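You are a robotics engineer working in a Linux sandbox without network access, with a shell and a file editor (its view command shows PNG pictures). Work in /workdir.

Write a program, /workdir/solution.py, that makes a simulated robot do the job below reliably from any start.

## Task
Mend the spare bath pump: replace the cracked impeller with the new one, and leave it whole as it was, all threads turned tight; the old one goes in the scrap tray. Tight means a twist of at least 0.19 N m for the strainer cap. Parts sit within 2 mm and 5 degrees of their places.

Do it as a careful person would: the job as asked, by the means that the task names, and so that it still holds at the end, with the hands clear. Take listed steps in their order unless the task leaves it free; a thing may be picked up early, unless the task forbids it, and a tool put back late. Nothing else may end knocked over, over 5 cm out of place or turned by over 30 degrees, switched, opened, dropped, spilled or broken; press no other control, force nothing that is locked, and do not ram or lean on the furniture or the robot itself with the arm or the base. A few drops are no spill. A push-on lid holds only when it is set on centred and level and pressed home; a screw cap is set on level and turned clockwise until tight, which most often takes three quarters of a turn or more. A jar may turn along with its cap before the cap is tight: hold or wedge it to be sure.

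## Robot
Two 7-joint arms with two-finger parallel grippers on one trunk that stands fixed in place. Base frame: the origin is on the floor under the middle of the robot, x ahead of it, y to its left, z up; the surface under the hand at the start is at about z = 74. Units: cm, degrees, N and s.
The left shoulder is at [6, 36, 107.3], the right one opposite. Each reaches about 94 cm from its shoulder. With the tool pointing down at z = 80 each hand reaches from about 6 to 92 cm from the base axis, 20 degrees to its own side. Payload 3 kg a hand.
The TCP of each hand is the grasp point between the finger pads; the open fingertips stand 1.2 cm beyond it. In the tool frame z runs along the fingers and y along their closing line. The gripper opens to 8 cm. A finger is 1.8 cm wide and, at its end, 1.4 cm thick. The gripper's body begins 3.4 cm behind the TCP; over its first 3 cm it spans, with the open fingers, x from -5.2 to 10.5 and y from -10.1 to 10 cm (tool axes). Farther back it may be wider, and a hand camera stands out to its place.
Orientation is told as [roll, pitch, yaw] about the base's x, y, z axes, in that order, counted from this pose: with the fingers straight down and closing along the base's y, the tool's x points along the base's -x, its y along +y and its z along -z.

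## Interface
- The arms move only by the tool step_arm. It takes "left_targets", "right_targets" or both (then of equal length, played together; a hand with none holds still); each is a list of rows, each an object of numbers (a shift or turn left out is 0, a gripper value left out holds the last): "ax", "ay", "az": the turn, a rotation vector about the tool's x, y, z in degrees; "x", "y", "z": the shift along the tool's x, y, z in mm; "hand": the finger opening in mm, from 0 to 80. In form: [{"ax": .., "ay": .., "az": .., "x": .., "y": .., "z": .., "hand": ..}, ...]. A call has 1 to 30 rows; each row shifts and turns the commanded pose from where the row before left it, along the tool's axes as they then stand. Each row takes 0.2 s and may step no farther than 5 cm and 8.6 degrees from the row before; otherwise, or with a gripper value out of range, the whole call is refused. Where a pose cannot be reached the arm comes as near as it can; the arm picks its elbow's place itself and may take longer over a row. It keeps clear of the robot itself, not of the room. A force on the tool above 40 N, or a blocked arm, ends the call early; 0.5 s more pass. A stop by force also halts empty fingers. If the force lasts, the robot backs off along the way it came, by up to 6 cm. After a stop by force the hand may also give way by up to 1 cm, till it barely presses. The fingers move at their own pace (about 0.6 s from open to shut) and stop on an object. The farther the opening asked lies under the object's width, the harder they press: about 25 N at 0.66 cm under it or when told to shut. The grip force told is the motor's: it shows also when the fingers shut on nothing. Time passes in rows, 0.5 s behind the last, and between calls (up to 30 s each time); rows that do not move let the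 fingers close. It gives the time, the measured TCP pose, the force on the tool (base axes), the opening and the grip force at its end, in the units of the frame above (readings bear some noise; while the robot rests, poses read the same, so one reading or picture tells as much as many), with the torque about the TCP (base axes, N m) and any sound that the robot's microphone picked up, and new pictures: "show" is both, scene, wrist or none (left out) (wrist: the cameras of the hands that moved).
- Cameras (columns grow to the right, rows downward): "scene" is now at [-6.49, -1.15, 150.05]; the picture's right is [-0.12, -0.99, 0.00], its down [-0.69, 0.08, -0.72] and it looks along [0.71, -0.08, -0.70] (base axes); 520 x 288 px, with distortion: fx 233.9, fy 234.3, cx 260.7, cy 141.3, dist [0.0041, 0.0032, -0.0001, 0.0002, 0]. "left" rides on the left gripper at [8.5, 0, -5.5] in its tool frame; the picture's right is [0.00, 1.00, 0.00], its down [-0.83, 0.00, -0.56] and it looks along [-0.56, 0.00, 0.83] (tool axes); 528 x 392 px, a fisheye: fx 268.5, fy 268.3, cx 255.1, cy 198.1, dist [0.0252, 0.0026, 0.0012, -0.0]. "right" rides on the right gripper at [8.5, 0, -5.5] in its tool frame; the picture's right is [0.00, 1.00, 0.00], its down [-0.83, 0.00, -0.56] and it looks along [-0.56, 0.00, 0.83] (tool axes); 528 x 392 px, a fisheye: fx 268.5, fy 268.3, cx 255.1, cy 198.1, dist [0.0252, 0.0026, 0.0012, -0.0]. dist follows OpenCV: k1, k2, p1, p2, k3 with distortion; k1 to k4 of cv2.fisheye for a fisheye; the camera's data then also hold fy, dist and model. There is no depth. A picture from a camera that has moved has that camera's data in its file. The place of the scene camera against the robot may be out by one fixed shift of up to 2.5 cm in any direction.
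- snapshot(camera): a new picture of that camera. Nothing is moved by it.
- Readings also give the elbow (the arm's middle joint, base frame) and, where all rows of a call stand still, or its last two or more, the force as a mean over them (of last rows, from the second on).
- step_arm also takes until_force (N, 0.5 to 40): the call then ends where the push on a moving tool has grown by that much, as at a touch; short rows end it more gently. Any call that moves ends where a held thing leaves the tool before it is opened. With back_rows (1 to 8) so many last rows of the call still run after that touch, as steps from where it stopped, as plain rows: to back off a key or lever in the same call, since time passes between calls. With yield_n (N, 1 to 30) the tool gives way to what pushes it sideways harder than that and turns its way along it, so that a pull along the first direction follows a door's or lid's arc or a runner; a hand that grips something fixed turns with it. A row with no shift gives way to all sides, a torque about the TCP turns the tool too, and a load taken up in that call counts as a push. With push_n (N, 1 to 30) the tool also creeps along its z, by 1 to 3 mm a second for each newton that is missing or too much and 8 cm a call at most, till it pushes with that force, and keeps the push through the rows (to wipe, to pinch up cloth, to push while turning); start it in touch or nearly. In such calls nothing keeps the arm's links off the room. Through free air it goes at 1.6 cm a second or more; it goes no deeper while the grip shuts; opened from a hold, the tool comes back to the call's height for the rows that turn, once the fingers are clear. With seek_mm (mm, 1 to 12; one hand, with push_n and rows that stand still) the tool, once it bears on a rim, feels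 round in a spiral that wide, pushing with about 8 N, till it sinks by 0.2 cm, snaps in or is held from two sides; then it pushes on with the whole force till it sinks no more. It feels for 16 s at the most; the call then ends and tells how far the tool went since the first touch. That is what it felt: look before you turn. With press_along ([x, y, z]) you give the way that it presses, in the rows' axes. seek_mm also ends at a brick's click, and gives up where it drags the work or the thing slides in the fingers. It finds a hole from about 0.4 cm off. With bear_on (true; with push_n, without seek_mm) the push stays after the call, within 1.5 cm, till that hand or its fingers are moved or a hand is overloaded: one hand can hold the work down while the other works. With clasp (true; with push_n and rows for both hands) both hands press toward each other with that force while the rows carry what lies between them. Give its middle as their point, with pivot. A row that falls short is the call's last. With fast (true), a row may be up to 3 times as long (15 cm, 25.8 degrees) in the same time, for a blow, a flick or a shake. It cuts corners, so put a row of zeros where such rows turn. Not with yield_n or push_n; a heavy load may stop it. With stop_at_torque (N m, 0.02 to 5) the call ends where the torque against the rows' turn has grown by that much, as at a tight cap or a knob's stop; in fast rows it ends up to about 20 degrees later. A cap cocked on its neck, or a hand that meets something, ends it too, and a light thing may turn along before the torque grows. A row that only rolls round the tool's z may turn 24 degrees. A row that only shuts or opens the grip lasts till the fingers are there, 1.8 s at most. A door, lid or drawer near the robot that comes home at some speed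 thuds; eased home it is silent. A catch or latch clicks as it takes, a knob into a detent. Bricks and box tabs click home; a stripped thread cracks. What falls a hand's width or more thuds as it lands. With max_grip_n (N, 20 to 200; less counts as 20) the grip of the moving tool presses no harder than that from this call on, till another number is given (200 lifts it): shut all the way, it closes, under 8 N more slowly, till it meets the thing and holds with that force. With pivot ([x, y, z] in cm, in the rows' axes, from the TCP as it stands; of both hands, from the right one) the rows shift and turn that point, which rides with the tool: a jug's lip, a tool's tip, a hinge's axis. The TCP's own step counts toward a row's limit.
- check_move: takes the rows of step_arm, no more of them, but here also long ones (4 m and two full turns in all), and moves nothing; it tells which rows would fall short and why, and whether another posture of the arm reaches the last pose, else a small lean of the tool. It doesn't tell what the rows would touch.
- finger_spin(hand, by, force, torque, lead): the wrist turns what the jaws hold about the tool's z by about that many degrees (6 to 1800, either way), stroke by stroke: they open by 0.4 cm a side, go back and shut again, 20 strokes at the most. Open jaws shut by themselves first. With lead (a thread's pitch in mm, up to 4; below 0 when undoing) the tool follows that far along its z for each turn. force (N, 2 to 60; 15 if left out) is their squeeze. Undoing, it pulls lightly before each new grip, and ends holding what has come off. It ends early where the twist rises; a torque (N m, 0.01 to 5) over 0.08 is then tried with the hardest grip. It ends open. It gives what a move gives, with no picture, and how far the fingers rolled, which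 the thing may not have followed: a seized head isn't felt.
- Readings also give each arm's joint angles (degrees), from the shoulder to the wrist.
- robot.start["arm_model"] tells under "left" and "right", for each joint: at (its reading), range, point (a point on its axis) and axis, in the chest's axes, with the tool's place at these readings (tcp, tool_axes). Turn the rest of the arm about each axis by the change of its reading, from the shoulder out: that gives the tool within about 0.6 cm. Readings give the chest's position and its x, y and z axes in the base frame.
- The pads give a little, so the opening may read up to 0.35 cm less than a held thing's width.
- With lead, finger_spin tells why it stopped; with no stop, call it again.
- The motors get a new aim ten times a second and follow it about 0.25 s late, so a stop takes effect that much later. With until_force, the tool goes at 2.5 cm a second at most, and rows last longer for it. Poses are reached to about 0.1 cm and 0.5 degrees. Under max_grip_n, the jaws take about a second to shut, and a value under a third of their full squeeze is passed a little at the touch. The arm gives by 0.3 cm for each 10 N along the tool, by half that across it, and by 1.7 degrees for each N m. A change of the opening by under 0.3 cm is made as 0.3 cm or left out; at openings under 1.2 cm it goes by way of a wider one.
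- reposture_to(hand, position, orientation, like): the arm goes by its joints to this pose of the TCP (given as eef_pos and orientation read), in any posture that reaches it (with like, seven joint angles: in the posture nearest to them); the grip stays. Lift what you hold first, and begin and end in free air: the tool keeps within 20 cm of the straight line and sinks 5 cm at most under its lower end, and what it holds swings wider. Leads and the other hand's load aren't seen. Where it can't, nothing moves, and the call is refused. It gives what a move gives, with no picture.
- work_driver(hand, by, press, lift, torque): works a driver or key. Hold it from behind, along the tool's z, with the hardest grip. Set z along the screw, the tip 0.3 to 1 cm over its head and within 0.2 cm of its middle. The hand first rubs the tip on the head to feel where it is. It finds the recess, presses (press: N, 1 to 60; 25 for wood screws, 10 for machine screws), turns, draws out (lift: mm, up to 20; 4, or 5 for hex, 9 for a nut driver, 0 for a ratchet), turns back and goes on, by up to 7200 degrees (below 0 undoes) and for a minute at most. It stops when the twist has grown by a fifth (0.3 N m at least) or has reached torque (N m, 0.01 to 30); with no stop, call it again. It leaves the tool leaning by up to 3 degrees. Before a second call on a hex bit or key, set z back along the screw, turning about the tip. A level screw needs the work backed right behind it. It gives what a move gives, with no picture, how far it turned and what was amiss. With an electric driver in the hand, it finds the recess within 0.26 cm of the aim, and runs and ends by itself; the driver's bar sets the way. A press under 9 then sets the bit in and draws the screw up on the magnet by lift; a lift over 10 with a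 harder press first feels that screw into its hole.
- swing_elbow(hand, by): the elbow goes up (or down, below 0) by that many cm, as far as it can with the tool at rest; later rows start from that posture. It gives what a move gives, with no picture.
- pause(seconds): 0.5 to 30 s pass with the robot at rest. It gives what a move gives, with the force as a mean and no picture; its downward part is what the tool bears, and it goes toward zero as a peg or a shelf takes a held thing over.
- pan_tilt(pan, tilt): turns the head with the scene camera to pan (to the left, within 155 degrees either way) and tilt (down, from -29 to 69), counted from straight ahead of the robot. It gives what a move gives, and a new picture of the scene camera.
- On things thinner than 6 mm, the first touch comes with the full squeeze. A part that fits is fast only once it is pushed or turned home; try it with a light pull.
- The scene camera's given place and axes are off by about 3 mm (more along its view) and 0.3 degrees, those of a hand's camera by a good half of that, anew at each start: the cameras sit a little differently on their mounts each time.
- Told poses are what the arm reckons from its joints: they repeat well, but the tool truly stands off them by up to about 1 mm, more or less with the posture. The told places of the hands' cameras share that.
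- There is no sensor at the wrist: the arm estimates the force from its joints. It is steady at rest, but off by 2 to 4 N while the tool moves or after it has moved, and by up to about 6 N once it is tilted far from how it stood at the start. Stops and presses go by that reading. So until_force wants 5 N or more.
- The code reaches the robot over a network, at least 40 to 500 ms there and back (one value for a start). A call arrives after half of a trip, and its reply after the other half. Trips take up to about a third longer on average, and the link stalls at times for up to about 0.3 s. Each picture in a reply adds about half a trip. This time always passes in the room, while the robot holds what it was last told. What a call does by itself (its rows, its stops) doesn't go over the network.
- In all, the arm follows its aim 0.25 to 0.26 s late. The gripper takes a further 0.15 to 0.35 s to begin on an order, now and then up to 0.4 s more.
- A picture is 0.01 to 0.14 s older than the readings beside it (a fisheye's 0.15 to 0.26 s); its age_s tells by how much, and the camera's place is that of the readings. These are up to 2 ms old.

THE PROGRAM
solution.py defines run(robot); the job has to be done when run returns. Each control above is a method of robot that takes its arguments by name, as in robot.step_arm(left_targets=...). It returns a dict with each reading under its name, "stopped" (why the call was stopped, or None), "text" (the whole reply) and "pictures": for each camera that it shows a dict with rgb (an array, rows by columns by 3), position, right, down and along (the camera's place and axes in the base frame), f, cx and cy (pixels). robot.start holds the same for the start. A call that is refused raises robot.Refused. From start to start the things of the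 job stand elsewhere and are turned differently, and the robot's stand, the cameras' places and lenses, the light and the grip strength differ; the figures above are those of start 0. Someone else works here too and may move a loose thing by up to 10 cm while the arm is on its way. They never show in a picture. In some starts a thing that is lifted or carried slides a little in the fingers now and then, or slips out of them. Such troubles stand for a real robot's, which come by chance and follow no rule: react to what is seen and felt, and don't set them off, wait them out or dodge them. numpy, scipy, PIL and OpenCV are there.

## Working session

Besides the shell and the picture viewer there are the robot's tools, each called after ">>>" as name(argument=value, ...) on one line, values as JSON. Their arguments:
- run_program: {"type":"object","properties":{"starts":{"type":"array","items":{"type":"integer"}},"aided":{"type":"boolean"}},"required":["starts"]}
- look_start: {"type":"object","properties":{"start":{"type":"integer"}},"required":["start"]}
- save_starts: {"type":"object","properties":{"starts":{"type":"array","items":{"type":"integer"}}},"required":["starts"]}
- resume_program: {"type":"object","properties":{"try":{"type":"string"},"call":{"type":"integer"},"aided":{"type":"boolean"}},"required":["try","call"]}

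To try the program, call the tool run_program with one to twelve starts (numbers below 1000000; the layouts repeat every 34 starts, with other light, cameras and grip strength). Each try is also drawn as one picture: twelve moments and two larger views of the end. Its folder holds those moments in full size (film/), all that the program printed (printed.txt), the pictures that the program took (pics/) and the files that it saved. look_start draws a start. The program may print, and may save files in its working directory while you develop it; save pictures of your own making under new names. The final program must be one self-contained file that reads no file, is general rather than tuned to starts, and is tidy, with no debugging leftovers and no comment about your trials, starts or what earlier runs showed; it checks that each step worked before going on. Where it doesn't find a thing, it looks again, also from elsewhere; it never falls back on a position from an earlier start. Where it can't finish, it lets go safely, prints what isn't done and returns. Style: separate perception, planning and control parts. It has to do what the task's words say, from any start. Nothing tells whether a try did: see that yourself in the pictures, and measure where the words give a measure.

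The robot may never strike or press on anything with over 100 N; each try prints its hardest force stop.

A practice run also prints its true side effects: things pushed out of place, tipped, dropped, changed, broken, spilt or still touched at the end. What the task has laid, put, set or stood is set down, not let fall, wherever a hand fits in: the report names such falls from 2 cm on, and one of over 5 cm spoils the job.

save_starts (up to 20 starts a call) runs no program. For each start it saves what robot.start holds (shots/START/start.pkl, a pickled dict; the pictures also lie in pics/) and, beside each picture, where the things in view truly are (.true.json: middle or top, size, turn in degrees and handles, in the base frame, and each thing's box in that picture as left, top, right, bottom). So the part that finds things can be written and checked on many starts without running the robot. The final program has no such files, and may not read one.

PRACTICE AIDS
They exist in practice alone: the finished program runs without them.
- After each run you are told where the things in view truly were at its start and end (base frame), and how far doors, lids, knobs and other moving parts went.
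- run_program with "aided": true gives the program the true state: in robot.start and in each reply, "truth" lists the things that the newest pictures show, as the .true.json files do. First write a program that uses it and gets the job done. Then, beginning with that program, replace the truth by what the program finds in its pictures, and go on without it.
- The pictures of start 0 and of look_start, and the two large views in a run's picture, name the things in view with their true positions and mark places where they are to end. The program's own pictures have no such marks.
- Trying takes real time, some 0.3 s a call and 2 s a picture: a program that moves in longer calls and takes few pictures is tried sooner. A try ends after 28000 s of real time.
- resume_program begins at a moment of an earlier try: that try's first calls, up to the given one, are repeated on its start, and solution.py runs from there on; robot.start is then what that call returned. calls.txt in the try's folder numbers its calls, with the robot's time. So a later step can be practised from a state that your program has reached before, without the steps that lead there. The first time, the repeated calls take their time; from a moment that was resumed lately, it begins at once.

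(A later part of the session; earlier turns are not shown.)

```bash
cd /workdir; cat src/c_plan.py
```

```text
# ======================================================================================================
# Planning
# ======================================================================================================

BEVELS = np.array([(x, y, z) for x in (-1, 0, 1) for y in (-1, 0, 1) for z in (0, 1) if x or y or z], float)
BEVELS /= length(BEVELS)[:, None]


class Solid:
    """The convex hull of some points. Heights are known better than places: room above its top counts fourfold."""

    def __init__(self, points):
        faces = np.unique(ConvexHull(points).equations[:, :3].round(4), axis=0)
        self.normals = np.vstack([faces, BEVELS]).astype(np.float32)
        self.offsets = (points @ self.normals.T).max(0).astype(np.float32)
        self.low, self.high = points.min(0), points.max(0)

    def distance(self, points, exact_heights=False):
        result = np.maximum(self.low - points, points - self.high).max(-1)
        near = result < 12.0
        result[near] = (points[near].astype(np.float32) @ self.normals.T - self.offsets).max(-1)
        return np.maximum(result, 4.0 * (points[..., 2] - self.high[2])) if exact_heights else result


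class Ball:
    def __init__(self, centre, radius):
        self.centre, self.radius = centre, radius

    def distance(self, points, exact_heights=False):
        return length(points - self.centre) - self.radius


def prism(outline, top):
    return Solid(np.vstack([joined(outline, TABLE - 5.0), joined(outline, top)]))


def part_solid(part, place, floor=TABLE):
    return prism(circle(place, part.radius), floor + part.height)


def pump_solids(place, barb):
    tip = place + BARB_REACH * heading(barb + np.array([-8.0, 8.0]))
    return [part_solid(PUMP, place), prism(np.vstack([circle(place, 1.0), tip]), BARB_HEIGHT + 0.7)]


def furniture(layout):
    """The things that the job must leave alone."""
    solids = [prism(rectangle(*box, DISH_SIZE), DISH_RIM) for box in (layout.dish, layout.tray) if box]
    if layout.leaflet:
        middle, facing = layout.leaflet
        ends = [middle + side * heading(facing + 90) * LEAFLET_WIDTH / 2 for side in (-1, 1)]
        solids.append(Solid(np.array([joined(end - back * heading(facing), TABLE + height)
                                      for end in ends for back, height in LEAFLET_PROFILE])))
    for outline in layout.heaps:
        crown = 0.65 * outline + 0.35 * outline.mean(0)
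        solids.append(Solid(np.vstack([joined(outline, TABLE), joined(crown, TABLE + CLOTHES_HEIGHT)])))
    return solids


def hand_blocks():
    """Corner points, in the tool frame, of the convex blocks that make up a hand without its fingers."""
    body = [(x, y, z) for x, z in ((-2.2, -3.4), (2.2, -3.4), (3.0, -11.0), (-3.0, -11.0))
            for y in np.linspace(-10.2, 10.2, 9)]
    motor = [(x, y, z) for x in (-5.3, -3.0) for y in (-1.5, 1.5) for z in (-4.6, -7.2, -9.8)]
    camera = [(x, y, z) for x, z in ((7.5, -6.6), (9.6, -5.1), (10.8, -7.0), (8.8, -8.3), (2.8, -9.5))
              for y in (-1.2, 1.2)]
    wrist = [(x, y, z) for x, y in circle((0, 0), 4.6, 8) for z in np.linspace(-11.0, -30.0, 6)]
    plug = [(x, y, z) for x in (-2.5, 4.5) for y in (-9.0, 9.0) for z in (-11.0, -15.5)]
    return [np.array(block) for block in (body, motor, camera, wrist, plug)]


HAND_BLOCKS = hand_blocks()


def hand_points(poses, opening, load=None):
    """Points all over the hand, and over a part that it carries upright."""
    fingers = [(x, side * (opening / 2 + out), z) for x in (-0.9, 0.9) for side in (-1, 1)
               for out, z in ((0.0, 1.2), (1.4, 1.2), (1.6, -1.0), (3.0, -3.4))]
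    points = np.vstack(HAND_BLOCKS + [fingers]) @ np.swapaxes(tool_axes(poses), -1, -2)
    if load:
        rims = np.vstack([joined(circle((0, 0), load.radius), z - load.grasp) for z in (0.0, load.height)])
        points = np.concatenate([points, np.broadcast_to(rims, poses.shape[:-1] + rims.shape)], -2)
    return poses[..., None, :3] + points


def hand_solids(pose):
    return [Solid(pose[:3] + block @ tool_axes(pose).T) for block in HAND_BLOCKS]


def gap(points, solids, radii=None):
    """The least distance from each set of points (or of balls) to the solids."""
    result = np.full(points.shape[:-2], 99.0)
    for solid in solids:
        distances = solid.distance(points, True) if radii is None else solid.distance(points) - radii
        result = np.minimum(result, distances.min(-1))
    return result


def floor_gap(places, solids):
    """The room around places on the table."""
    return gap(joined(places, TABLE + 0.5)[..., None, :], solids)


class Kinematics:
    """One arm's joints and the balls that cover its links. Everything works on batches of postures."""

    NEUTRAL = np.array([0.0, 20.0, 0.0, 100.0, 0.0, 60.0, 0.0])

    def __init__(self, name, start):
        model = start["arm_model"][name]
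        chest, chest_axes = np.array(start["chest position"]), np.array(start["chest axes"])
        self.name, self.side = name, SIDE[name]
        self.zero, self.limits = np.array(model["at"]), np.array(model["range"])
        self.points = chest + np.array(model["point"]) @ chest_axes
        self.axes = np.array(model["axis"]) @ chest_axes
        self.axes /= length(self.axes)[:, None]
        self.tcp = chest + np.array(model["tcp"]) @ chest_axes
        self.tool = Rotation.from_matrix((np.array(model["tool_axes"]) @ chest_axes).T).as_matrix()

        shoulder, _, upper, elbow, wrist = self.points[:5]
        forearm = self.axes[4] * np.sign(self.axes[4] @ (wrist - elbow))
        inward = -self.side * self.axes[5]
        balls = [(2, shoulder + share * (upper - shoulder), 6.5) for share in (0.5, 0.8)]
        balls += [(3, elbow + out * self.axes[3], 6.5) for out in (-5, 5)]
        balls += [(4, wrist - back * forearm + out * inward, radius) for back, out, radius in (
            (31, 0, 6), (26, 0, 6), (21, 0, 6), (16, 4, 5), (11, 7, 4), (6, 8, 4), (0, 8, 5), (0, 0, 5.5))]
        self.ball_links = [link for link, _, _ in balls]
        self.ball_points = [point for _, point, _ in balls]
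        self.radii = np.array([radius for _, _, radius in balls])

    def chain(self, joints):
        turn, shift, links = np.eye(3), np.zeros(3), []
        for k, (axis, point) in enumerate(zip(self.axes, self.points)):
            local = Rotation.from_rotvec(np.radians(joints[:, k:k + 1] - self.zero[k]) * axis).as_matrix()
            shift = shift + (turn @ (point - local @ point)[..., None])[..., 0]
            turn = turn @ local
            links.append((turn, shift))
        return links

    def balls(self, joints):
        links = self.chain(joints)
        return np.stack([links[k][0] @ p + links[k][1] for k, p in zip(self.ball_links, self.ball_points)], 1)

    def solve(self, joints, poses, steps):
        """The least change of the joints that brings the tool to the poses, and how far off it stays."""
        goal, weight = tool_axes(poses), 20.0
        for _ in range(steps):
            links = self.chain(joints)
            turn, shift = links[-1]
            tcp = turn @ self.tcp + shift
            twist = Rotation.from_matrix(goal @ np.swapaxes(turn @ self.tool, 1, 2)).as_rotvec()
            error = np.hstack([poses[:, :3] - tcp, weight * twist])
            jacobian = np.zeros((len(joints), 6, 7))
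            for k, (turn, shift) in enumerate(links):
                axis = turn @ self.axes[k]
                jacobian[:, :3, k] = np.cross(axis, tcp - turn @ self.points[k] - shift)
                jacobian[:, 3:, k] = weight * axis
            transposed = np.swapaxes(jacobian, 1, 2)
            step = np.degrees(transposed @ np.linalg.solve(jacobian @ transposed + np.eye(6), error[..., None]))[..., 0]
            step *= np.minimum(1.0, 20.0 / (np.abs(step).max(1, keepdims=True) + 1e-9))
            joints = np.clip(joints + step, *self.limits.T)
        return joints, length(error)

    def postures(self, poses):
        """Elbow-up postures for the poses, and by how many degrees each keeps off joint ends, a stretched elbow
        and a stretched wrist."""
        joints = np.tile(self.NEUTRAL, (len(poses), 1))
        origin = joined((60.0, 36.0 * self.side), 96.0, 0.0, 0.0)
        for share in np.linspace(0.125, 1.0, 8):
            joints, _ = self.solve(joints, origin + share * (poses - origin), 2)
        joints, error = self.solve(joints, poses, 4)
        ends = np.minimum(joints - self.limits[:, 0], self.limits[:, 1] - joints).min(1)
        return joints, np.where(error < 0.1, np.min([ends - 4.0, joints[:, 3] - 38.0, joints[:, 5] - 2.0], 0), -20.0)

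    def solids(self, pose, joints=None):
        """This arm as an obstacle for the other one."""
        joints = self.postures(pose[None])[0] if joints is None else np.array([joints], float)
        return hand_solids(pose) + [Ball(centre, radius) for centre, radius in zip(self.balls(joints)[0], self.radii)]

    def merit(self, poses, opening, solids, load=None):
        """One figure for each pose, in cm of clearance: 3 at best, and below 0 where the pose is of no use."""
        flat = poses.reshape(-1, 5)
        result = np.minimum(gap(hand_points(flat, opening, load), solids), 3.0)
        free = result > 0
        if free.any():
            joints, ease = self.postures(flat[free])
            links = gap(self.balls(joints), solids, self.radii) - 1.0
            result[free] = np.minimum(result[free], np.minimum(links, ease / 5.0))
        return result.reshape(poses.shape[:-1])


def rest_pose(name):
    return joined((52.0, 40.0 * SIDE[name]), TRAVEL, 0.0, 0.0)


def raised(pose, by=HOVER):
    return at_height(pose, pose[..., 2] + by)


def backed_off(pose, by=4.0):
    return pose + joined(by * heading(pose[..., 3]), 0.0, 0.0, 0.0)


def azimuths(arm, step=15.0):
    return arm.side * np.arange(-195.0, 126.0, step)


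def pick_best(options, merits, costs, least=0.2):
    """The option with the best merit for its cost, and that merit; None if there is no usable one."""
    scores = np.where(merits > least, merits - costs, -np.inf)
    if not scores.size or np.isinf(scores.max()):
        return None, 0.0
    index = np.unravel_index(scores.argmax(), scores.shape)
    return options[index], float(merits[index])


def plan_reach(arm, part, place, floor, solids, azimuth_now=None):
    """The pose in which an arm best takes or leaves a part that stands at a place."""
    poses = joined(place, floor + part.grasp, azimuths(arm), WORK_LEAN)
    wanted = 90.0 * arm.side if azimuth_now is None else azimuth_now
    merits = arm.merit(np.stack([poses, raised(poses)]), part.opening, solids).min(0)
    return pick_best(poses, merits, 0.005 * np.abs(poses[:, 3] - wanted))


def plan_overhead(arm, place, height, solids, azimuth_now):
    """A pose with the camera straight above a place."""
    poses = joined(place, height, azimuths(arm)[:, None], np.array([WORK_LEAN, WORK_LEAN / 2]))
    poses[..., :3] -= tool_axes(poses) @ CAMERA_IN_TOOL
    costs = 0.005 * np.abs(poses[..., 3] - azimuth_now) + 0.03 * (WORK_LEAN - poses[..., 4])
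    return pick_best(poses, arm.merit(poses, 8.0, solids), costs)


def plan_spot(arm, part, near, azimuth, solids, keep_free=(), partner=None, merit_alone=0.0):
    """The pose in which to stand a part on the table, and its merit.

    The part stays out of the way of the hand at the poses `keep_free`. `partner` is another arm, with its
    obstacles, that should reach the spot too: a spot that it does not reach has `merit_alone` at best."""
    places = near + offsets(26.0, 2.0).reshape(-1, 2)
    places = places[(np.abs(places[:, 0] - 65.0) < 25.0) & (np.abs(places[:, 1]) < 45.0)]
    places = places[floor_gap(places, solids) > part.radius + 2.5]
    for pose in keep_free:
        top = joined(places[:, None] + circle((0, 0), part.radius), TABLE + part.height)
        places = places[(gap(top, hand_solids(pose)) > 1.5) & (length(places - pose[:2]) > part.radius + 5.0)]
    limit = np.full(len(places), 2.2)
    if partner:
        other, obstacles = partner
        reaches = joined(places[:, None], TABLE + part.grasp, other.side * np.array([-180, -150, 60, 90, 120]), WORK_LEAN)
        limit = np.clip(other.merit(reaches, part.opening, obstacles).max(1), merit_alone, 2.2)
        places, limit = places[limit > 0], limit[limit > 0]
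    poses = joined(places[:, None], TABLE + part.grasp, arm.side * np.arange(-30.0, 121.0, 30.0), WORK_LEAN)
    merits = np.minimum(arm.merit(poses, part.opening, solids), limit[:, None])
    costs = 0.06 * length(poses[..., :2] - near) + 0.004 * np.abs(poses[..., 3] - azimuth)
    return pick_best(poses, merits, costs, 0.8)


def plan_transfer(arms, origin, goal, turn, solids):
    """An arm and the pose in which it grasps the pump by the cap to shift it to `goal` and turn it by `turn`."""
    best, best_score = None, -np.inf
    for arm in arms:
        poses = joined(origin, TABLE + PUMP.grasp, azimuths(arm)[:, None], np.array([0.0, 16.0, WORK_LEAN]))
        change = joined(goal - origin, 0.0, turn, 0.0)
        sweep = [poses + share * change for share in np.linspace(0, 1, 6)] + [raised(poses), raised(poses + change)]
        merits = arm.merit(np.stack(sweep), PUMP.opening, solids).min(0)
        pose, merit = pick_best(poses, merits, 0.002 * np.abs(poses[..., 3] + turn / 2), 0.8)
        if pose is not None and merit > best_score:
            best, best_score = (arm.name, pose), merit
    return best


@dataclass
class Station:
    """Where the pump is worked on, and from which sides."""
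    holder: str
    place: np.ndarray
    hold_azimuth: float
    work_azimuth: float
    spots: dict = None

    @property
    def worker(self):
        return OTHER[self.holder]

    def hold_pose(self, place):
        return backed_off(joined(place, HOLD_HEIGHT, self.hold_azimuth, HOLD_LEAN), 0.3)

    def barb_error(self, barb):
        return wrap(self.hold_azimuth + 180.0 - barb)

    def suits(self, place, barb):
        return length(place - self.place) < 1.2 and abs(self.barb_error(barb)) < 30.0


def rank_stations(arms, layout):
    """Usable stations with their scores, best first. The pump must get there in a straight line over bare table."""
    solids = furniture(layout) + [part_solid(part, *where) for part, where in layout.parts.items()]
    places = layout.pump + offsets(24.0, 2.0).reshape(-1, 2)
    places = places[(np.abs(places[:, 0] - 64.0) < 18.0) & (np.abs(places[:, 1]) < 22.0)]
    way = layout.pump + np.linspace(0.1, 1.0, 10)[:, None, None] * (places - layout.pump)
    room = floor_gap(way, solids)
    places = places[(room.min(0) > min(4.0, floor_gap(layout.pump[None], solids)[0] - 0.1)) & (room[-1] > 5.0)]
    ranked = []
    for name, holder in arms.items():
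        worker = arms[OTHER[name]]
        holds = joined(places[:, None], HOLD_HEIGHT, holder.side * np.arange(70.0, 121.0, 10.0), HOLD_LEAN)
        holds = holds.reshape(-1, 5)
        hold_merits = holder.merit(np.stack([holds, backed_off(holds, 4.5)]), 8.0, solids).min(0)
        holds, hold_merits = holds[hold_merits > 1.0], hold_merits[hold_merits > 1.0]
        ends = wrap(holds[:, 3:4] + 180.0) + np.array([-15.0, 0.0, 15.0]) + STROKE * np.array([-0.5, 0.5])[:, None, None]
        work_merits = worker.merit(joined(holds[:, None, :2], TABLE + PUMP.grasp, ends, WORK_LEAN), 8.0, solids).min(0)
        for hold, hold_merit, middles, merits in zip(holds, hold_merits, ends.mean(0), work_merits):
            k = np.argmax(merits - np.array([0.1, 0.0, 0.1]))
            station = Station(name, hold[:2], hold[3], middles[k])
            score = (min(hold_merit, merits[k]) - 0.04 * length(station.place - layout.pump)
                     - 0.003 * abs(station.barb_error(layout.barb)) + 0.8 * station.suits(layout.pump, layout.barb))
            if merits[k] > 1.0:
                ranked.append((score, station))
    return sorted(ranked, key=lambda entry: -entry[0])


def plan_spots(arms, layout, station):
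    """Where the parts are laid out while the pump is held, and the worst merit among those spots.

    The new impeller gets a spot if the worker cannot reach it, the old one if the worker cannot reach the tray."""
    worker, holder = arms[station.worker], arms[station.holder]
    solids = furniture(layout) + pump_solids(station.place, station.hold_azimuth + 180.0)
    holding = holder.solids(station.hold_pose(station.place))
    passed = []
    if plan_reach(worker, NEW, *layout.parts[NEW], solids + holding)[1] < 1.2:
        passed.append(NEW)
    else:
        solids.append(part_solid(NEW, *layout.parts[NEW]))
    if plan_reach(worker, OLD, layout.tray[0], DISH_FLOOR, solids + holding)[1] < 1.2:
        passed.append(OLD)
    spots, worst = {}, 3.0
    for part in passed + [CAP, FILTER, COVER]:
        pose, merit = plan_spot(worker, part, station.place, station.work_azimuth, solids + holding,
                                [spots[p] for p in passed if p in spots], (holder, solids) if part in passed else None,
                                1.7)
        if pose is None:
            return None, 0.0
        spots[part], worst = pose, min(worst, merit)
        solids = solids + [part_solid(part, pose[:2])]
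    return spots, worst


def plan_station(arms, layout):
    """A station with its spots, and the transfer that brings the pump there: (arm, grasp pose, turn) or None."""
    solids = furniture(layout) + [part_solid(part, *where) for part, where in layout.parts.items()]
    best, best_score, tried = None, -np.inf, []
    for score, station in rank_stations(arms, layout):
        if score < best_score or len(tried) >= 16:
            break
        if any(station.holder == other.holder and length(station.place - other.place) < 3.0 for other in tried):
            continue
        transfer = None
        if not station.suits(layout.pump, layout.barb):
            error = station.barb_error(layout.barb)
            turn = error - np.clip(error, -15.0, 15.0)
            grasp = plan_transfer(arms.values(), layout.pump, station.place, turn, solids)
            if grasp is None:
                continue
            transfer = (*grasp, turn)
        tried.append(station)
        station.spots, merit = plan_spots(arms, layout, station)
        score -= 1.0 * max(0.0, 1.9 - merit)
        if station.spots and score > best_score:
            best, best_score = (station, transfer), score
    if best is None:
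        raise Trouble("there is no room to work on the pump")
    return best


def duration(start, goal):
    """A straight move's length, or its turn, in rows."""
    change = goal - start
    return np.maximum(length(change[..., :3]) / 4.5, length(change[..., 3:]) / 8.0)


def plan_route(arm, start, goal, opening, solids, load=None):
    """Waypoints from one pose to another. Unless the straight line is free, they are sought on a lattice of places,
    heights and turns of the hand, with as much room as can be had."""
    end_merits = arm.merit(np.stack([start, goal]), opening, solids, load)
    rooms = {}

    def room_along(a, b):
        """The least merit between two poses. Close to a cramped start or goal, less room will do."""
        if (*a, *b) not in rooms:
            poses = np.linspace(a, b, 2 + int(2.5 * duration(a, b)))
            merits = arm.merit(poses, opening, solids, load)
            for end, merit in zip((start, goal), end_merits):
                merits[merits > merit - 0.3 + 0.4 * duration(poses, end)] = 3.0
            rooms[(*a, *b)] = merits.min()
        return rooms[(*a, *b)]

    if room_along(start, goal) > 2.0:
        return [goal]
    middle, rest = (start[:2] + goal[:2]) / 2, rest_pose(arm.name)[:2]
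    places = (start[:2], goal[:2], middle, (middle + rest) / 2, rest)
    heights = (start[2], goal[2], *np.arange(TRAVEL, min(start[2], goal[2]) + 1.0, -4.0))
    turns = (start[3:], goal[3:], (start[3], 0.0), (goal[3], 0.0))
    nodes = np.unique([[*place, z, *turn] for place in places for z in heights for turn in turns], axis=0)
    first, last = (duration(nodes, end).argmin() for end in (start, goal))
    kinds_of_change = sum((nodes[:, None, part] != nodes[:, part]).any(-1) for part in (np.s_[:2], np.s_[2:3], np.s_[3:]))
    node_merits = arm.merit(nodes, opening, solids, load)
    for wanted in (2.0, 1.2, 0.4):
        usable = node_merits > np.minimum(wanted, end_merits.min() - 0.3)
        costs = np.where(usable & usable[:, None] & (kinds_of_change == 1), 1.0 + duration(nodes, nodes[:, None]), np.inf)
        while (following := dijkstra(costs, indices=last, return_predecessors=True)[1])[first] >= 0:
            path = [first]
            while path[-1] != last:
                path.append(following[path[-1]])
            cramped = [(a, b) for a, b in zip(path, path[1:]) if room_along(nodes[a], nodes[b]) < wanted]
            if not cramped:
                waypoints = [start]
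                while len(path) > 1:
                    path = path[max(k for k in range(1, len(path))
                                    if room_along(waypoints[-1], nodes[path[k]]) >= wanted):]
                    waypoints.append(nodes[path[0]])
                return waypoints[1:]
            for a, b in cramped:
                costs[a, b] = costs[b, a] = np.inf
    raise Trouble(f"the {arm.name} arm finds no free way")
```

```bash
cd /workdir; sed -n 1,400p src/d_ctl.py
```

```text
# ======================================================================================================
# Control
# ======================================================================================================

STRAIGHT_DOWN = np.diag([-1.0, 1.0, -1.0])
GOOD_FIT = 0.25
LEAST_FIT = 0.2
SEAT_PLAY = {OLD: 0.55, NEW: 0.55, COVER: 0.2, FILTER: 0.2, CAP: 0.2}    # how much too high a seated part may seem


class Slipped(Trouble):
    """A part has left the fingers."""


class Link:
    """The robot and its latest readings."""

    def __init__(self, robot):
        self.robot, self.reading = robot, dict(robot.start)

    def call(self, control, **arguments):
        try:
            reply = getattr(self.robot, control)(**arguments)
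        except self.robot.Refused as refusal:
            raise Trouble(f"{control} was refused: {refusal}") from refusal
        self.reading.update(reply)
        return reply


class Hand:
    """One arm with its gripper and camera. It keeps track of the commanded pose, from which rows count."""

    def __init__(self, link, name):
        self.link, self.name = link, name
        self.arm = Kinematics(name, link.robot.start)
        self.opening, self.load = 8.0, None
        self.misplacement, self.calibrated = np.zeros(2), False
        self.pose = np.zeros(5)
        self.adopt_readings()

    def read(self, what):
        return np.array(self.link.reading[f"{self.name}_{what}"], float)

    def adopt_readings(self):
        self.axes = Rotation.from_euler("xyz", self.read("orientation"), degrees=True).as_matrix() @ STRAIGHT_DOWN
        expected = self.pose[3]
        azimuth = expected + wrap(bearing(self.axes[:, 1]) - 90.0 - expected)
        lean = math.degrees(math.atan2(self.axes[2, 0], -self.axes[2, 2]))
        self.position = self.read("eef_pos")
        self.pose = np.array([*self.position, azimuth, lean])

    def solids(self):
        return self.arm.solids(self.pose, self.read("joint angles"))

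    def step(self, rows, **options):
        return self.link.call("step_arm", **{f"{self.name}_targets": rows}, **options)["stopped"]

    def go(self, goal, stride=4.5, turn=8.0, **options):
        """Move in a straight line; returns why the move was stopped, if it was."""
        change = goal - self.pose
        count = max(1, math.ceil(max(length(change[:3]) / stride, length(change[3:]) / turn)))
        poses = self.pose + np.linspace(0, 1, count + 1)[1:, None] * change
        for batch in np.array_split(poses, math.ceil(count / 30)):
            rows, position, axes = [], self.position, self.axes
            for pose in batch:
                shift = np.round(10.0 * (pose[:3] - position) @ axes, 1)    # rows count in tenths of a millimetre
                twist = Rotation.from_matrix(axes.T @ tool_axes(pose)).as_rotvec(degrees=True)
                rows.append(dict(zip(("x", "y", "z", "ax", "ay", "az"), map(float, [*shift, *twist]))))
                position, axes = position + axes @ shift / 10.0, tool_axes(pose)
            stopped = self.step(rows, **options)
            if stopped:
                self.pose = batch[len(batch) // 2]
                self.adopt_readings()
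                return stopped
            self.pose, self.position, self.axes = batch[-1], position, axes
        return None

    def move(self, goal, **options):
        """Move through free air, and check that the hand got there with what it carries."""
        options.setdefault("stride", 2.5 if self.load else 4.5)
        stopped = self.go(goal, **options)
        if not stopped and length(self.read("eef_pos") - goal[:3]) > 0.5:
            self.settle(0.0)
        self.check_load()
        if stopped or length(self.read("eef_pos") - goal[:3]) > 1.0:
            raise Trouble(f"the {self.name} arm did not get where it was sent: {stopped}")

    def feel(self, goal, force, stride=0.5):
        """Move until something pushes back; returns by how much the hand stayed short of the goal."""
        way = goal[:3] - self.pose[:3]
        self.go(goal, stride=stride, until_force=force)
        return float((goal[:3] - self.read("eef_pos")) @ way / max(length(way), 1e-6))

    def settle(self, swing=4.0):
        """Set the commanded pose anew, and bring the posture up to `swing` degrees nearer to the planned one."""
        joints = self.read("joint angles")
        change = self.arm.postures(self.pose[None])[0][0] - joints
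        axes = tool_axes(self.pose)
        try:
            self.link.call("reposture_to", hand=self.name, position=self.pose[:3].tolist(),
                           orientation=Rotation.from_matrix(axes @ STRAIGHT_DOWN).as_euler("xyz", degrees=True).tolist(),
                           like=(joints + change * min(1.0, swing / max(np.abs(change).max(), 1e-6))).tolist())
            self.position, self.axes = self.pose[:3], axes
        except Trouble:
            goal = self.pose
            self.adopt_readings()
            self.go(goal)
        self.check_load()

    def open(self, opening):
        self.load = None
        if abs(self.read("gripper_width") - opening) > 0.2:
            self.step([{"hand": 10.0 * opening}])
        self.opening = opening

    def grip(self, part):
        """Shut the jaws; returns whether they hold something as wide as the part."""
        self.step([{"hand": 0.0}])
        self.opening = float(self.read("gripper_width"))
        return self.holds(part)

    def holds(self, part):
        return abs(self.read("gripper_width") - part.width) < 0.45

    def check_load(self):
        if self.load and self.read("gripper_width") < 0.5 * self.load.width:
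            part, self.load = self.load, None
            raise Slipped(f"the {part.name} slipped from the fingers")

    def twist(self):
        return float(self.read("ft_torque")[2])

    def look(self):
        return View(self.link.call("snapshot", camera=self.name)["pictures"][self.name], self.misplacement)


class Job:
    def __init__(self, robot):
        self.link = Link(robot)
        self.hands = {name: Hand(self.link, name) for name in SIDE}
        self.arms = {name: hand.arm for name, hand in self.hands.items()}
        self.layout = Layout()
        self.station = self.holder = self.worker = None
        self.home = None          # the pump's place and the direction of its barb as they were found
        self.stack = [OLD, COVER, FILTER, PUMP]    # what is in the pump; PUMP stands for the cap when screwed home
        self.seated = {}          # the height at which the holder's camera saw each of those before it was moved
        self.scrapped = False
        self.stood = {}           # the hand's azimuth when it set a part down

    # ---- getting about ----

    def obstacles(self, hand, without=None):
        layout = self.layout
        solids = furniture(layout) + self.hands[OTHER[hand.name]].solids()
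        solids += [part_solid(part, *where) for part, where in layout.parts.items() if part is not without]
        if layout.pump is not None and without is not PUMP:
            solids += [part_solid(PUMP, layout.pump)] if layout.barb is None else pump_solids(layout.pump, layout.barb)
        return solids

    def travel(self, hand, goal):
        if duration(hand.pose, goal) < 0.002:
            return
        for waypoint in plan_route(hand.arm, hand.pose, goal, hand.opening, self.obstacles(hand, hand.load), hand.load):
            hand.move(waypoint)
            hand.settle(30.0 if waypoint[2] > TRAVEL - 7.0 else 5.0)

    def rest(self, hand):
        if np.abs(hand.pose - rest_pose(hand.name)).max() > 0.5:
            self.travel(hand, rest_pose(hand.name))

    def take_turn(self, hand):
        """Get the other hand out of the way, unless it holds the pump."""
        other = self.hands[OTHER[hand.name]]
        if other is not self.holder:
            self.rest(other)

    def free_hands(self):
        return [hand for hand in self.hands.values() if hand is not self.holder]

    # ---- looking ----

    def survey(self):
        """Look over the whole table from well above everything on it."""
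        for hand in self.hands.values():
            hand.move(at_height(hand.pose, max(hand.pose[2], TRAVEL)))
        for hand in self.hands.values():
            hand.move(rest_pose(hand.name))
        views = []
        for outlooks in (((63, 33, 109, 20), (63, 11, 109, 20), (70, 20, 110, 0)),
                         ((52, 25, 110, 20), (55, 3, 112, 10), (66, 38, 110, 0), (68, 5, 110, 0))):
            for hand in self.hands.values():
                for x, y, z, lean in outlooks:
                    hand.move(np.array([x, y * hand.arm.side, z, 0.0, lean]))
                    views.append(hand.look())
                hand.move(rest_pose(hand.name))
                hand.settle(30.0)
            layout = read_layout(views)
            if layout.pump is not None and layout.tray and layout.dish and layout.leaflet and layout.parts:
                break
        if layout.pump is None or not layout.tray or not layout.parts:
            raise Trouble("the pump, the new impeller or the scrap tray is nowhere to be seen")
        self.layout = layout

    def look_down_on(self, place, height):
        """A view from straight above a place, by the free hand that gets there more easily."""
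        options = []
        for hand in self.free_hands():
            pose, merit = plan_overhead(hand.arm, place, height, self.obstacles(hand), hand.pose[3])
            if pose is not None:
                options.append((min(merit, 2.0) - 0.01 * length(pose[:3] - hand.pose[:3]), hand, pose))
        if not options:
            raise Trouble("no camera gets above the place to look at")
        _, hand, pose = max(options, key=lambda option: option[0])
        self.take_turn(hand)
        self.travel(hand, pose)
        return hand.look()

    def pump_top(self):
        """The shape by which the pump is known from above in its present state, and the foot of that shape."""
        if not self.stack or self.stack[-1] in (OLD, NEW):
            return NECK, TABLE
        return SHAPES[self.stack[-1]], self.stack[-1].seat

    def find_pump(self):
        """Measure the place of the pump and the direction of its barb."""
        layout = self.layout
        for attempt in range(5):
            view = self.look_down_on(layout.pump, 104.0 + 2.0 * attempt)
            place, fit = find_round(view, *self.pump_top(), layout.pump, 12.0)
            if fit < GOOD_FIT:
                continue
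            moved, layout.pump = length(place - view.eye[:2]), place
            barb, plainness = find_barb([view], place)
            if moved < 2.5 and plainness > 0.06:
                layout.barb = barb
                return
        raise Trouble("the pump is not to be made out")

    def calibrate(self, hand):
        """Find how the camera sits on the hand, by looking at the pump's cap from both ends of a stroke."""
        for _ in range(3):
            views, places = [], []
            for turn in (STROKE / 2, 0.0, -STROKE / 2):
                self.travel(hand, raised(self.pump_pose(PUMP, turn)))
                views.append(hand.look())
                place, fit = find_round(views[-1], SHAPES[PUMP], TABLE, self.layout.pump, 1.5)
                if fit < GOOD_FIT:
                    return
                places.append(place)
            correction, misfit = camera_misplacement(views, places, TABLE + PUMP.height)
            if misfit < 0.06 and length(correction) < 0.7:
                hand.misplacement, hand.calibrated = hand.misplacement + correction, True
                return

    def spot(self, view, part, reach):
        """Whether a view shows a loose part standing within `reach` of its last place. Notes where it is."""
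        last, floor = self.layout.parts[part]
        place, fit = find_round(view, SHAPES[part], floor, last, reach)
        if fit > LEAST_FIT:
            self.layout.parts[part] = (place, self.layout.floor_at(place))
        return fit > LEAST_FIT

    def search(self, part):
        """Look for a loose part around its last place, from higher up and from all sides."""
        last = self.layout.parts[part][0]
        for shift, height in (((0, 0), 100.0), ((0, 0), 110.0), *((s, 108.0) for s in circle((0, 0), 12.0, 6))):
            try:
                view = self.look_down_on(last + shift, height)
            except Trouble:
                continue
            if self.spot(view, part, 22.0):
                return
        raise Trouble(f"the {part.name} is not to be found standing on the table")

    # ---- handling loose parts ----

    def reach(self, hand, part, place, floor):
        return plan_reach(hand.arm, part, place, floor, self.obstacles(hand, part), self.stood.get(part, hand.pose[3]))[0]

    def take(self, hand, part):
        """Pick up a loose part, looking for it right up to the grasp. Returns False if it is out of reach."""
        for _ in range(8):
            self.take_turn(hand)
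            pose = self.reach(hand, part, *self.layout.parts[part])
            if pose is None:
                return False
            hand.open(part.opening)
            self.travel(hand, raised(pose))
            view = hand.look()
            if not (self.spot(view, part, 1.5) or self.spot(view, part, 11.0)):
                self.search(part)
                continue
            place, floor = self.layout.parts[part]
            if length(place - pose[:2]) < 1.2 and self.grasp(hand, part, joined(place, floor + part.grasp, *pose[3:])):
                del self.layout.parts[part]
                self.lift(hand, part, CARRY)
                return True
        raise Trouble(f"the {part.name} could not be picked up")

    def grasp(self, hand, part, pose):
        """Go down on a part and shut the jaws on it. If that fails the hand goes back up, open."""
        hand.move(raised(pose))
        if hand.feel(pose, 8.0) < 0.25:
            place, fit = find_round(hand.look(), SHAPES[part], pose[2] - part.grasp, pose[:2], 1.5)
            if fit > 0.4 * GOOD_FIT and length(place - pose[:2]) < 0.7 and hand.grip(part):
                return True
        hand.open(part.opening)
        hand.move(raised(hand.pose))
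        return False

    def lift(self, hand, part, by):
        hand.load = part
        hand.move(raised(hand.pose, by), stride=1.0)

    def lower(self, hand, pose):
        """Lower what the hand carries until the surface under it takes it over."""
        for force in (5.0, 8.0):
            if hand.feel(raised(pose, -0.5), force, 0.3) < 0.9:
                break
        hand.check_load()

    def stand(self, hand, part, pose):
        """Set the carried part down, draw the hand back, and see that the part stands."""
        self.travel(hand, raised(pose, CARRY))
        self.lower(hand, pose)
        hand.open(part.opening)
        self.layout.parts[part], self.stood[part] = (pose[:2], pose[2] - part.grasp), pose[3]
        hand.move(raised(pose))
        if not self.spot(hand.look(), part, 3.0):
            self.search(part)

    def put_aside(self, hand, part):
        """Stand the carried part on its planned spot, or on another one if that is not free."""
        solids = self.obstacles(hand, part)
        pose = self.station.spots.get(part) if hand is self.worker else None
        if pose is None or hand.arm.merit(pose[None], part.opening, solids)[0] < 0.5 or \
                floor_gap(pose[None, :2], solids)[0] < part.radius + 1.5:
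            pose, _ = plan_spot(hand.arm, part, hand.pose[:2], hand.pose[3], solids)
        if pose is None:
            raise Trouble(f"there is no free spot for the {part.name}")
        self.stand(hand, part, pose)

    def put_in_tray(self, hand):
        """Stand the carried old impeller in the scrap tray if the hand reaches it, else aside."""
        for _ in range(3):
            expected = self.layout.tray[0]
            pose = self.reach(hand, OLD, expected, DISH_FLOOR)
            if pose is None:
                break
            self.travel(hand, raised(pose, CARRY))
            tray = find_dish(hand.look(), "red", expected)
            if tray is None:
                self.put_aside(hand, OLD)
                self.layout.tray = find_dish(self.look_down_on(expected, 106.0), "red", expected) or self.layout.tray
                return
            if lies_in(expected, tray, OLD.radius + 1.0):
                self.stand(hand, OLD, pose)
                self.scrapped = lies_in(self.layout.parts[OLD][0], tray, 1.0)
                return
            self.layout.tray = tray
        self.put_aside(hand, OLD)

    def recover(self, hand, part):
        """After a slip: get the hand clear, and find where the part came to lie."""
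        self.stood.pop(part, None)
        last = hand.pose[:2]
        hand.open(part.opening)
        hand.move(raised(hand.pose, 2.0))
        if self.holder and length(last - self.layout.pump) < 15.0 and self.sight(SHAPES[part], part.seat) is not None:
            self.stack.append(part)
        else:
            self.layout.parts[part] = (last, TABLE)
            self.search(part)

    def carrier(self, part, goal):
        """With both arms free: the hand that is to take a loose part, and whether it reaches the goal as well."""
        solids = furniture(self.layout) + pump_solids(self.layout.pump, self.layout.barb)
        here, there = ({name: plan_reach(arm, part, place, self.layout.floor_at(place), solids)[1]
                        for name, arm in self.arms.items()} for place in (self.layout.parts[part][0], goal))
        name = max(SIDE, key=lambda n: min(here[n], there[n]))
        direct = min(here[name], there[name]) > 0.8
        return self.hands[name if direct else max(SIDE, key=here.get)], direct

    def pass_on(self, hand, part):
        """Stand the carried part where the other hand reaches it."""
        solids = furniture(self.layout) + pump_solids(self.layout.pump, self.layout.barb)
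        pose, _ = plan_spot(hand.arm, part, np.array([self.layout.pump[0] - 5.0, 0.0]), hand.pose[3],
                            self.obstacles(hand), partner=(self.arms[OTHER[hand.name]], solids))
        if pose is None:
            raise Trouble(f"there is no way to pass the {part.name} on")
        self.stand(hand, part, pose)

    def bring(self, part, goal):
        """Move a loose part one stage toward a goal. Where no arm reaches both, it changes hands on the table."""
        hand, direct = self.carrier(part, goal)
        try:
            if not self.take(hand, part):
                return
```

```bash
cd /workdir; sed -n 400,770p src/d_ctl.py
```

```text
                return
            if not direct:
                self.pass_on(hand, part)
            elif part is OLD:
                self.put_in_tray(hand)
            else:
                pose = self.reach(hand, part, goal, TABLE)
                self.put_aside(hand, part) if pose is None else self.stand(hand, part, pose)
        except Slipped as slip:
            print(slip)
            self.recover(hand, part)

    def scrap(self):
        for _ in range(6):
            if self.scrapped:
                return
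            self.bring(OLD, self.layout.tray[0])
        raise Trouble("the cracked impeller could not be brought into the scrap tray")

    # ---- the pump as a whole ----

    def pump_pose(self, part, turn=0.0):
        return joined(self.layout.pump, part.seat + part.grasp, self.station.work_azimuth + turn, WORK_LEAN)

    def shift_pump(self, hand, pose, goal, turn):
        """Carry the pump by its cap, just over the table, provided that it stands where it is expected."""
        self.take_turn(hand)
        hand.open(PUMP.opening)
        self.travel(hand, raised(pose))
        place, fit = find_round(hand.look(), SHAPES[PUMP], TABLE, pose[:2], 1.5)
        if fit < GOOD_FIT or length(place - pose[:2]) > 1.0 or not self.grasp(hand, PUMP, joined(place, *pose[2:])):
            return
        self.home = self.home or (place, self.layout.barb)
        arrival = joined(goal, pose[2], pose[3] + turn, pose[4])
        try:
            self.lift(hand, PUMP, 0.7)
            hand.move(raised(arrival, 0.7), stride=1.0, turn=5.0)
            self.lower(hand, arrival)
        except Slipped as slip:
            print(slip)
        hand.open(PUMP.opening)
        self.layout.pump, self.layout.barb = hand.pose[:2], self.layout.barb + hand.pose[3] - pose[3]
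        hand.move(raised(hand.pose))

    def prepare(self):
        """Stand the pump where it can be held, have the new impeller within the worker's reach, and hold the pump."""
        for _ in range(10):
            self.find_pump()
            if not (self.station and self.station.suits(self.layout.pump, self.layout.barb)):
                self.station, transfer = plan_station(self.arms, self.layout)
                self.worker = self.hands[self.station.worker]
                if transfer:
                    name, pose, turn = transfer
                    self.shift_pump(self.hands[name], pose, self.station.place, turn)
                    continue
            if NEW in self.station.spots:
                self.fetch(NEW, self.station.spots[NEW][:2])
            if self.hold_pump():
                return
        raise Trouble("the pump could not be taken hold of")

    def fetch(self, part, goal):
        for _ in range(6):
            if length(self.layout.parts[part][0] - goal) < 2.0:
                return
            self.bring(part, goal)
        raise Trouble(f"the {part.name} could not be brought near the pump")

    def pump_in_place(self):
        """Whether the worker's camera shows the pump still where the station wants it."""
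        place, fit = find_round(self.worker.look(), *self.pump_top(), self.layout.pump, 1.5)
        if fit < GOOD_FIT or length(place - self.layout.pump) > 0.8:
            return False
        self.layout.pump = place
        return True

    def hold_pump(self):
        """Take the pump's body in the holder's jaws, watched from above by the worker. Returns whether that worked."""
        worker, holder = self.worker, self.hands[self.station.holder]
        self.take_turn(worker)
        worker.open(CAP.opening)
        if not worker.calibrated and PUMP in self.stack:
            self.calibrate(worker)
        self.travel(worker, raised(self.pump_pose(PUMP), 11.0))
        if not self.pump_in_place():
            return False
        holder.open(8.0)
        self.travel(holder, raised(backed_off(self.station.hold_pose(self.layout.pump)), 14.0))
        for back in (4.0, 0.0):
            if not self.pump_in_place() or holder.feel(backed_off(self.station.hold_pose(self.layout.pump), back), 8.0) > 0.4:
                break
            if back:
                holder.settle()
        else:
            if holder.grip(PUMP):
                self.holder = holder
                return True
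        self.withdraw(holder)
        return False

    def withdraw(self, holder):
        holder.open(8.0)
        self.holder = None
        away = max(0.0, 4.3 - length(holder.pose[:2] - self.layout.pump))
        holder.move(backed_off(holder.pose, away), stride=1.0)
        holder.move(at_height(holder.pose, HOLD_HEIGHT + 14.0))

    def release_pump(self):
        self.travel(self.worker, raised(self.pump_pose(PUMP), 11.0))
        self.withdraw(self.holder)

    def return_pump(self):
        for _ in range(5):
            self.find_pump()
            place, turn = self.home[0], wrap(self.home[1] - self.layout.barb)
            if length(place - self.layout.pump) < 1.5 and abs(turn) < 10.0:
                return
            solids = furniture(self.layout) + [part_solid(part, *where) for part, where in self.layout.parts.items()]
            grasp = plan_transfer(self.arms.values(), self.layout.pump, place, turn, solids)
            if grasp is None:
                break
            self.shift_pump(self.hands[grasp[0]], grasp[1], place, turn)
        raise Trouble("the pump could not be put back")

    # ---- the cap's thread ----

    def sight(self, shape, foot):
        """From above the pump: where a part in it stands, or None."""
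        self.travel(self.worker, raised(self.pump_pose(PUMP)))
        place, fit = find_round(self.worker.look(), shape, foot, self.layout.pump, 1.5)
        return place if fit > LEAST_FIT else None

    def gauge(self, part):
        """How far above its seat the holder's camera sees a part, against what it saw before the pump was opened."""
        foot, _ = find_height(self.holder.look(), SHAPES[part], part.seat, self.layout.pump)
        return foot - self.seated.setdefault(OLD if part is NEW else part, foot)

    def grip_cap(self, turn, rise):
        worker = self.worker
        pose = raised(self.pump_pose(PUMP, turn), rise)
        worker.open(CAP.opening)
        if worker.pose[2] > pose[2] + 2.0:
            self.travel(worker, raised(pose))
            gripped = self.grasp(worker, PUMP, pose)
        else:
            worker.move(pose)
            gripped = worker.grip(CAP)
        if not gripped:
            raise Trouble("the fingers did not close on the cap")

    def cap_is_free(self):
        """Pull lightly on the cap: one that is off its thread comes up with the hand."""
        worker = self.worker
        pose, before = worker.pose, worker.read("eef_pos")[2]
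        worker.go(raised(pose, 0.6), stride=0.2)
        if worker.read("eef_pos")[2] - before > 0.45:
            return True
        worker.go(pose, stride=0.2)
        return False

    def unscrew(self):
        """Turn the cap off its thread; it stays in the worker's fingers."""
        place = self.sight(SHAPES[PUMP], TABLE)
        if place is None:
            raise Trouble("the cap is not where the holder should have it")
        self.layout.pump = place
        rise = max(0.0, self.gauge(PUMP))
        for _ in range(30):
            self.grip_cap(-STROKE / 2, rise)
            rise = min(rise + PITCH * STROKE / 360.0, THREAD_LENGTH)
            self.worker.go(raised(self.pump_pose(PUMP, STROKE / 2), rise), turn=6.0)
            if rise > THREAD_LENGTH - 0.12 and self.cap_is_free():
                self.stack[-1] = self.worker.load = CAP
                return
        raise Trouble("the cap does not come off")

    def twist_on(self):
        """Turn the cap on degree by degree, and return the twist that builds up.

        Each wrist's estimate wanders with side loads, so only what both feel, in opposite senses, counts."""
        hands = (self.worker, self.holder)
        before = np.array([hand.twist() for hand in hands])
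        for step in range(1, 8):
            self.worker.go(self.worker.pose - [0, 0, 0, 1.0, 0])
            twist = min((np.array([hand.twist() for hand in hands]) - before) * [1, -1])
            if twist > TIGHT or twist < 0.06 * (step - 2):
                break
        return twist

    def screw_on(self):
        """Turn the cap until it stands firm; returns the twist that it bore, or 0."""
        worker, rise = self.worker, THREAD_LENGTH
        for _ in range(28):
            self.grip_cap(STROKE / 2, rise)
            rise = max(rise - PITCH * STROKE / 360.0, 0.0)
            end = raised(self.pump_pose(PUMP, -STROKE / 2), rise - 0.1)
            while worker.pose[3] > end[3] + 1.0 and worker.go(end, turn=3.0 if rise < 0.2 else 6.0, stop_at_torque=0.35):
                twist = self.twist_on()
                if twist > TIGHT:
                    return twist
        return 0.0

    def close_pump(self):
        """Put the cap on and turn it tight. A cap that ends up too high comes off again for another go."""
        for _ in range(3):
            self.put_in(CAP)
            twist = self.screw_on()
            self.stack[-1] = PUMP
            self.worker.open(CAP.opening)
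            self.worker.move(raised(self.worker.pose))
            if twist and self.gauge(PUMP) < 0.16:
                print(f"the cap is home and bore a twist of {twist:.2f} N m")
                return
            self.unscrew()
            self.take_out(CAP)
        raise Trouble("the cap does not get tight")

    # ---- the parts inside ----

    def grasp_in_pump(self, part):
        worker = self.worker
        worker.open(part.opening)
        place = self.sight(SHAPES[part], part.seat)
        if place is None:
            return False
        above = self.gauge(part)
        pose = raised(self.pump_pose(part), above if above > SEAT_PLAY[part] else 0.0)
        return self.grasp(worker, part, joined(place, *pose[2:]))

    def take_out(self, part):
        worker = self.worker
        for _ in range(6):
            try:
                if worker.load is part or self.grasp_in_pump(part):
                    self.stack.remove(part)
                    self.lift(worker, part, max(part.seat + part.grasp + HOVER - worker.pose[2], 3.0))
                    if part is OLD and OLD not in self.station.spots:
                        self.put_in_tray(worker)
                    else:
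                        self.put_aside(worker, part)
            except Slipped as slip:
                print(slip)
                self.recover(worker, part)
            if part not in self.stack:
                return
        raise Trouble(f"the {part.name} could not be taken out")

    def insert(self, part):
        """Lower the carried part into its seat and let go, trying a little to each side if it catches."""
        worker = self.worker
        seat = self.pump_pose(part, STROKE / 2 * (part is CAP))
        self.travel(worker, raised(seat))
        place, fit = find_round(worker.look(), SHAPES[part], worker.pose[2] - part.grasp, worker.pose[:2], 1.0)
        for nudge in [np.zeros(2), *circle((0, 0), 0.15, 4), *circle((0, 0), 0.3, 6)]:
            goal = joined(seat[:2] + nudge, *seat[2:])
            worker.move(at_height(goal, worker.pose[2]))
            short = worker.feel(raised(goal, -0.2), 12.0) - 0.2
            worker.check_load()
            if short < (0.18 if part is CAP else 0.3):
                worker.open(part.opening)
                self.stack.append(part)
                return True
            worker.move(raised(worker.pose, 0.8), stride=0.5)
        worker.move(raised(seat))
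        return False

    def sits_home(self, part):
        worker = self.worker
        worker.move(at_height(worker.pose, max(worker.pose[2], part.seat + part.grasp + HOVER)))
        place = self.sight(SHAPES[part], part.seat)
        return place is not None and length(place - self.layout.pump) < 0.4 and self.gauge(part) < SEAT_PLAY[part]

    def rescue(self, part):
        """Let go of the pump to bring a part that lies out of the worker's reach near to it."""
        pose, _ = plan_spot(self.worker.arm, part, self.layout.pump, self.station.work_azimuth,
                            self.obstacles(self.worker, part))
        if pose is None:
            raise Trouble(f"there is no free spot for the {part.name}")
        self.release_pump()
        self.fetch(part, pose[:2])
        for _ in range(3):
            if self.hold_pump():
                self.seated.clear()
                return
            self.find_pump()
        raise Trouble("the pump could not be taken hold of again")

    def put_in(self, part):
        worker = self.worker
        for _ in range(8):
            if part in self.stack:
                if part is CAP or self.sits_home(part):
                    return
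                self.take_out(part)
            try:
                if not self.take(worker, part):
                    self.rescue(part)
                elif not self.insert(part):
                    self.put_aside(worker, part)
            except Slipped as slip:
                print(slip)
                self.recover(worker, part)
        raise Trouble(f"the {part.name} does not go into its seat")

    # ---- the job ----

    def take_apart(self):
        self.unscrew()
        for part in (CAP, FILTER, COVER, OLD):
            self.take_out(part)

    def build_up(self):
        place = self.sight(NECK, TABLE)
        if place is not None:
            self.layout.pump = place
        for part in (NEW, COVER, FILTER):
            self.put_in(part)

    def clear_up(self):
        self.release_pump()
        self.scrap()
        if self.home:
            self.return_pump()
        for hand in self.hands.values():
            self.rest(hand)

    def let_go(self):
        """Leave the work safely: what is carried is set down, and the hands open and draw back."""
        for hand in sorted(self.hands.values(), key=lambda hand: hand is self.holder):
            with suppress(Trouble):
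                if hand.load not in (None, PUMP):
                    self.put_aside(hand, hand.load)
            with suppress(Trouble):
                if hand is self.holder:
                    self.withdraw(hand)
                elif hand.load:
                    hand.feel(at_height(hand.pose, TABLE + hand.load.grasp - 0.5), 6.0)
                hand.open(max(hand.opening, min(hand.opening + 2.0, 8.0)))
                hand.feel(raised(hand.pose, min(HOVER, max(0.0, TRAVEL - hand.pose[2]))), 15.0)
                self.rest(hand)

    def steps(self):
        return [("find the things on the table", self.survey),
                ("take hold of the pump", self.prepare),
                ("take the cracked impeller out", self.take_apart),
                ("fit the new impeller, the cover and the filter", self.build_up),
                ("turn the strainer cap tight", self.close_pump),
                ("leave the cracked impeller in the scrap tray and the pump in its place", self.clear_up)]


def run(robot):
    job = Job(robot)
    steps = job.steps()
    try:
        while steps:
            steps[0][1]()
            steps.pop(0)
    except Trouble as trouble:
        print(f"Stopped, because {trouble}. Not done: {'; '.join(name for name, _ in steps)}.")
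        job.let_go()
    else:
        print("The pump is mended.")
```

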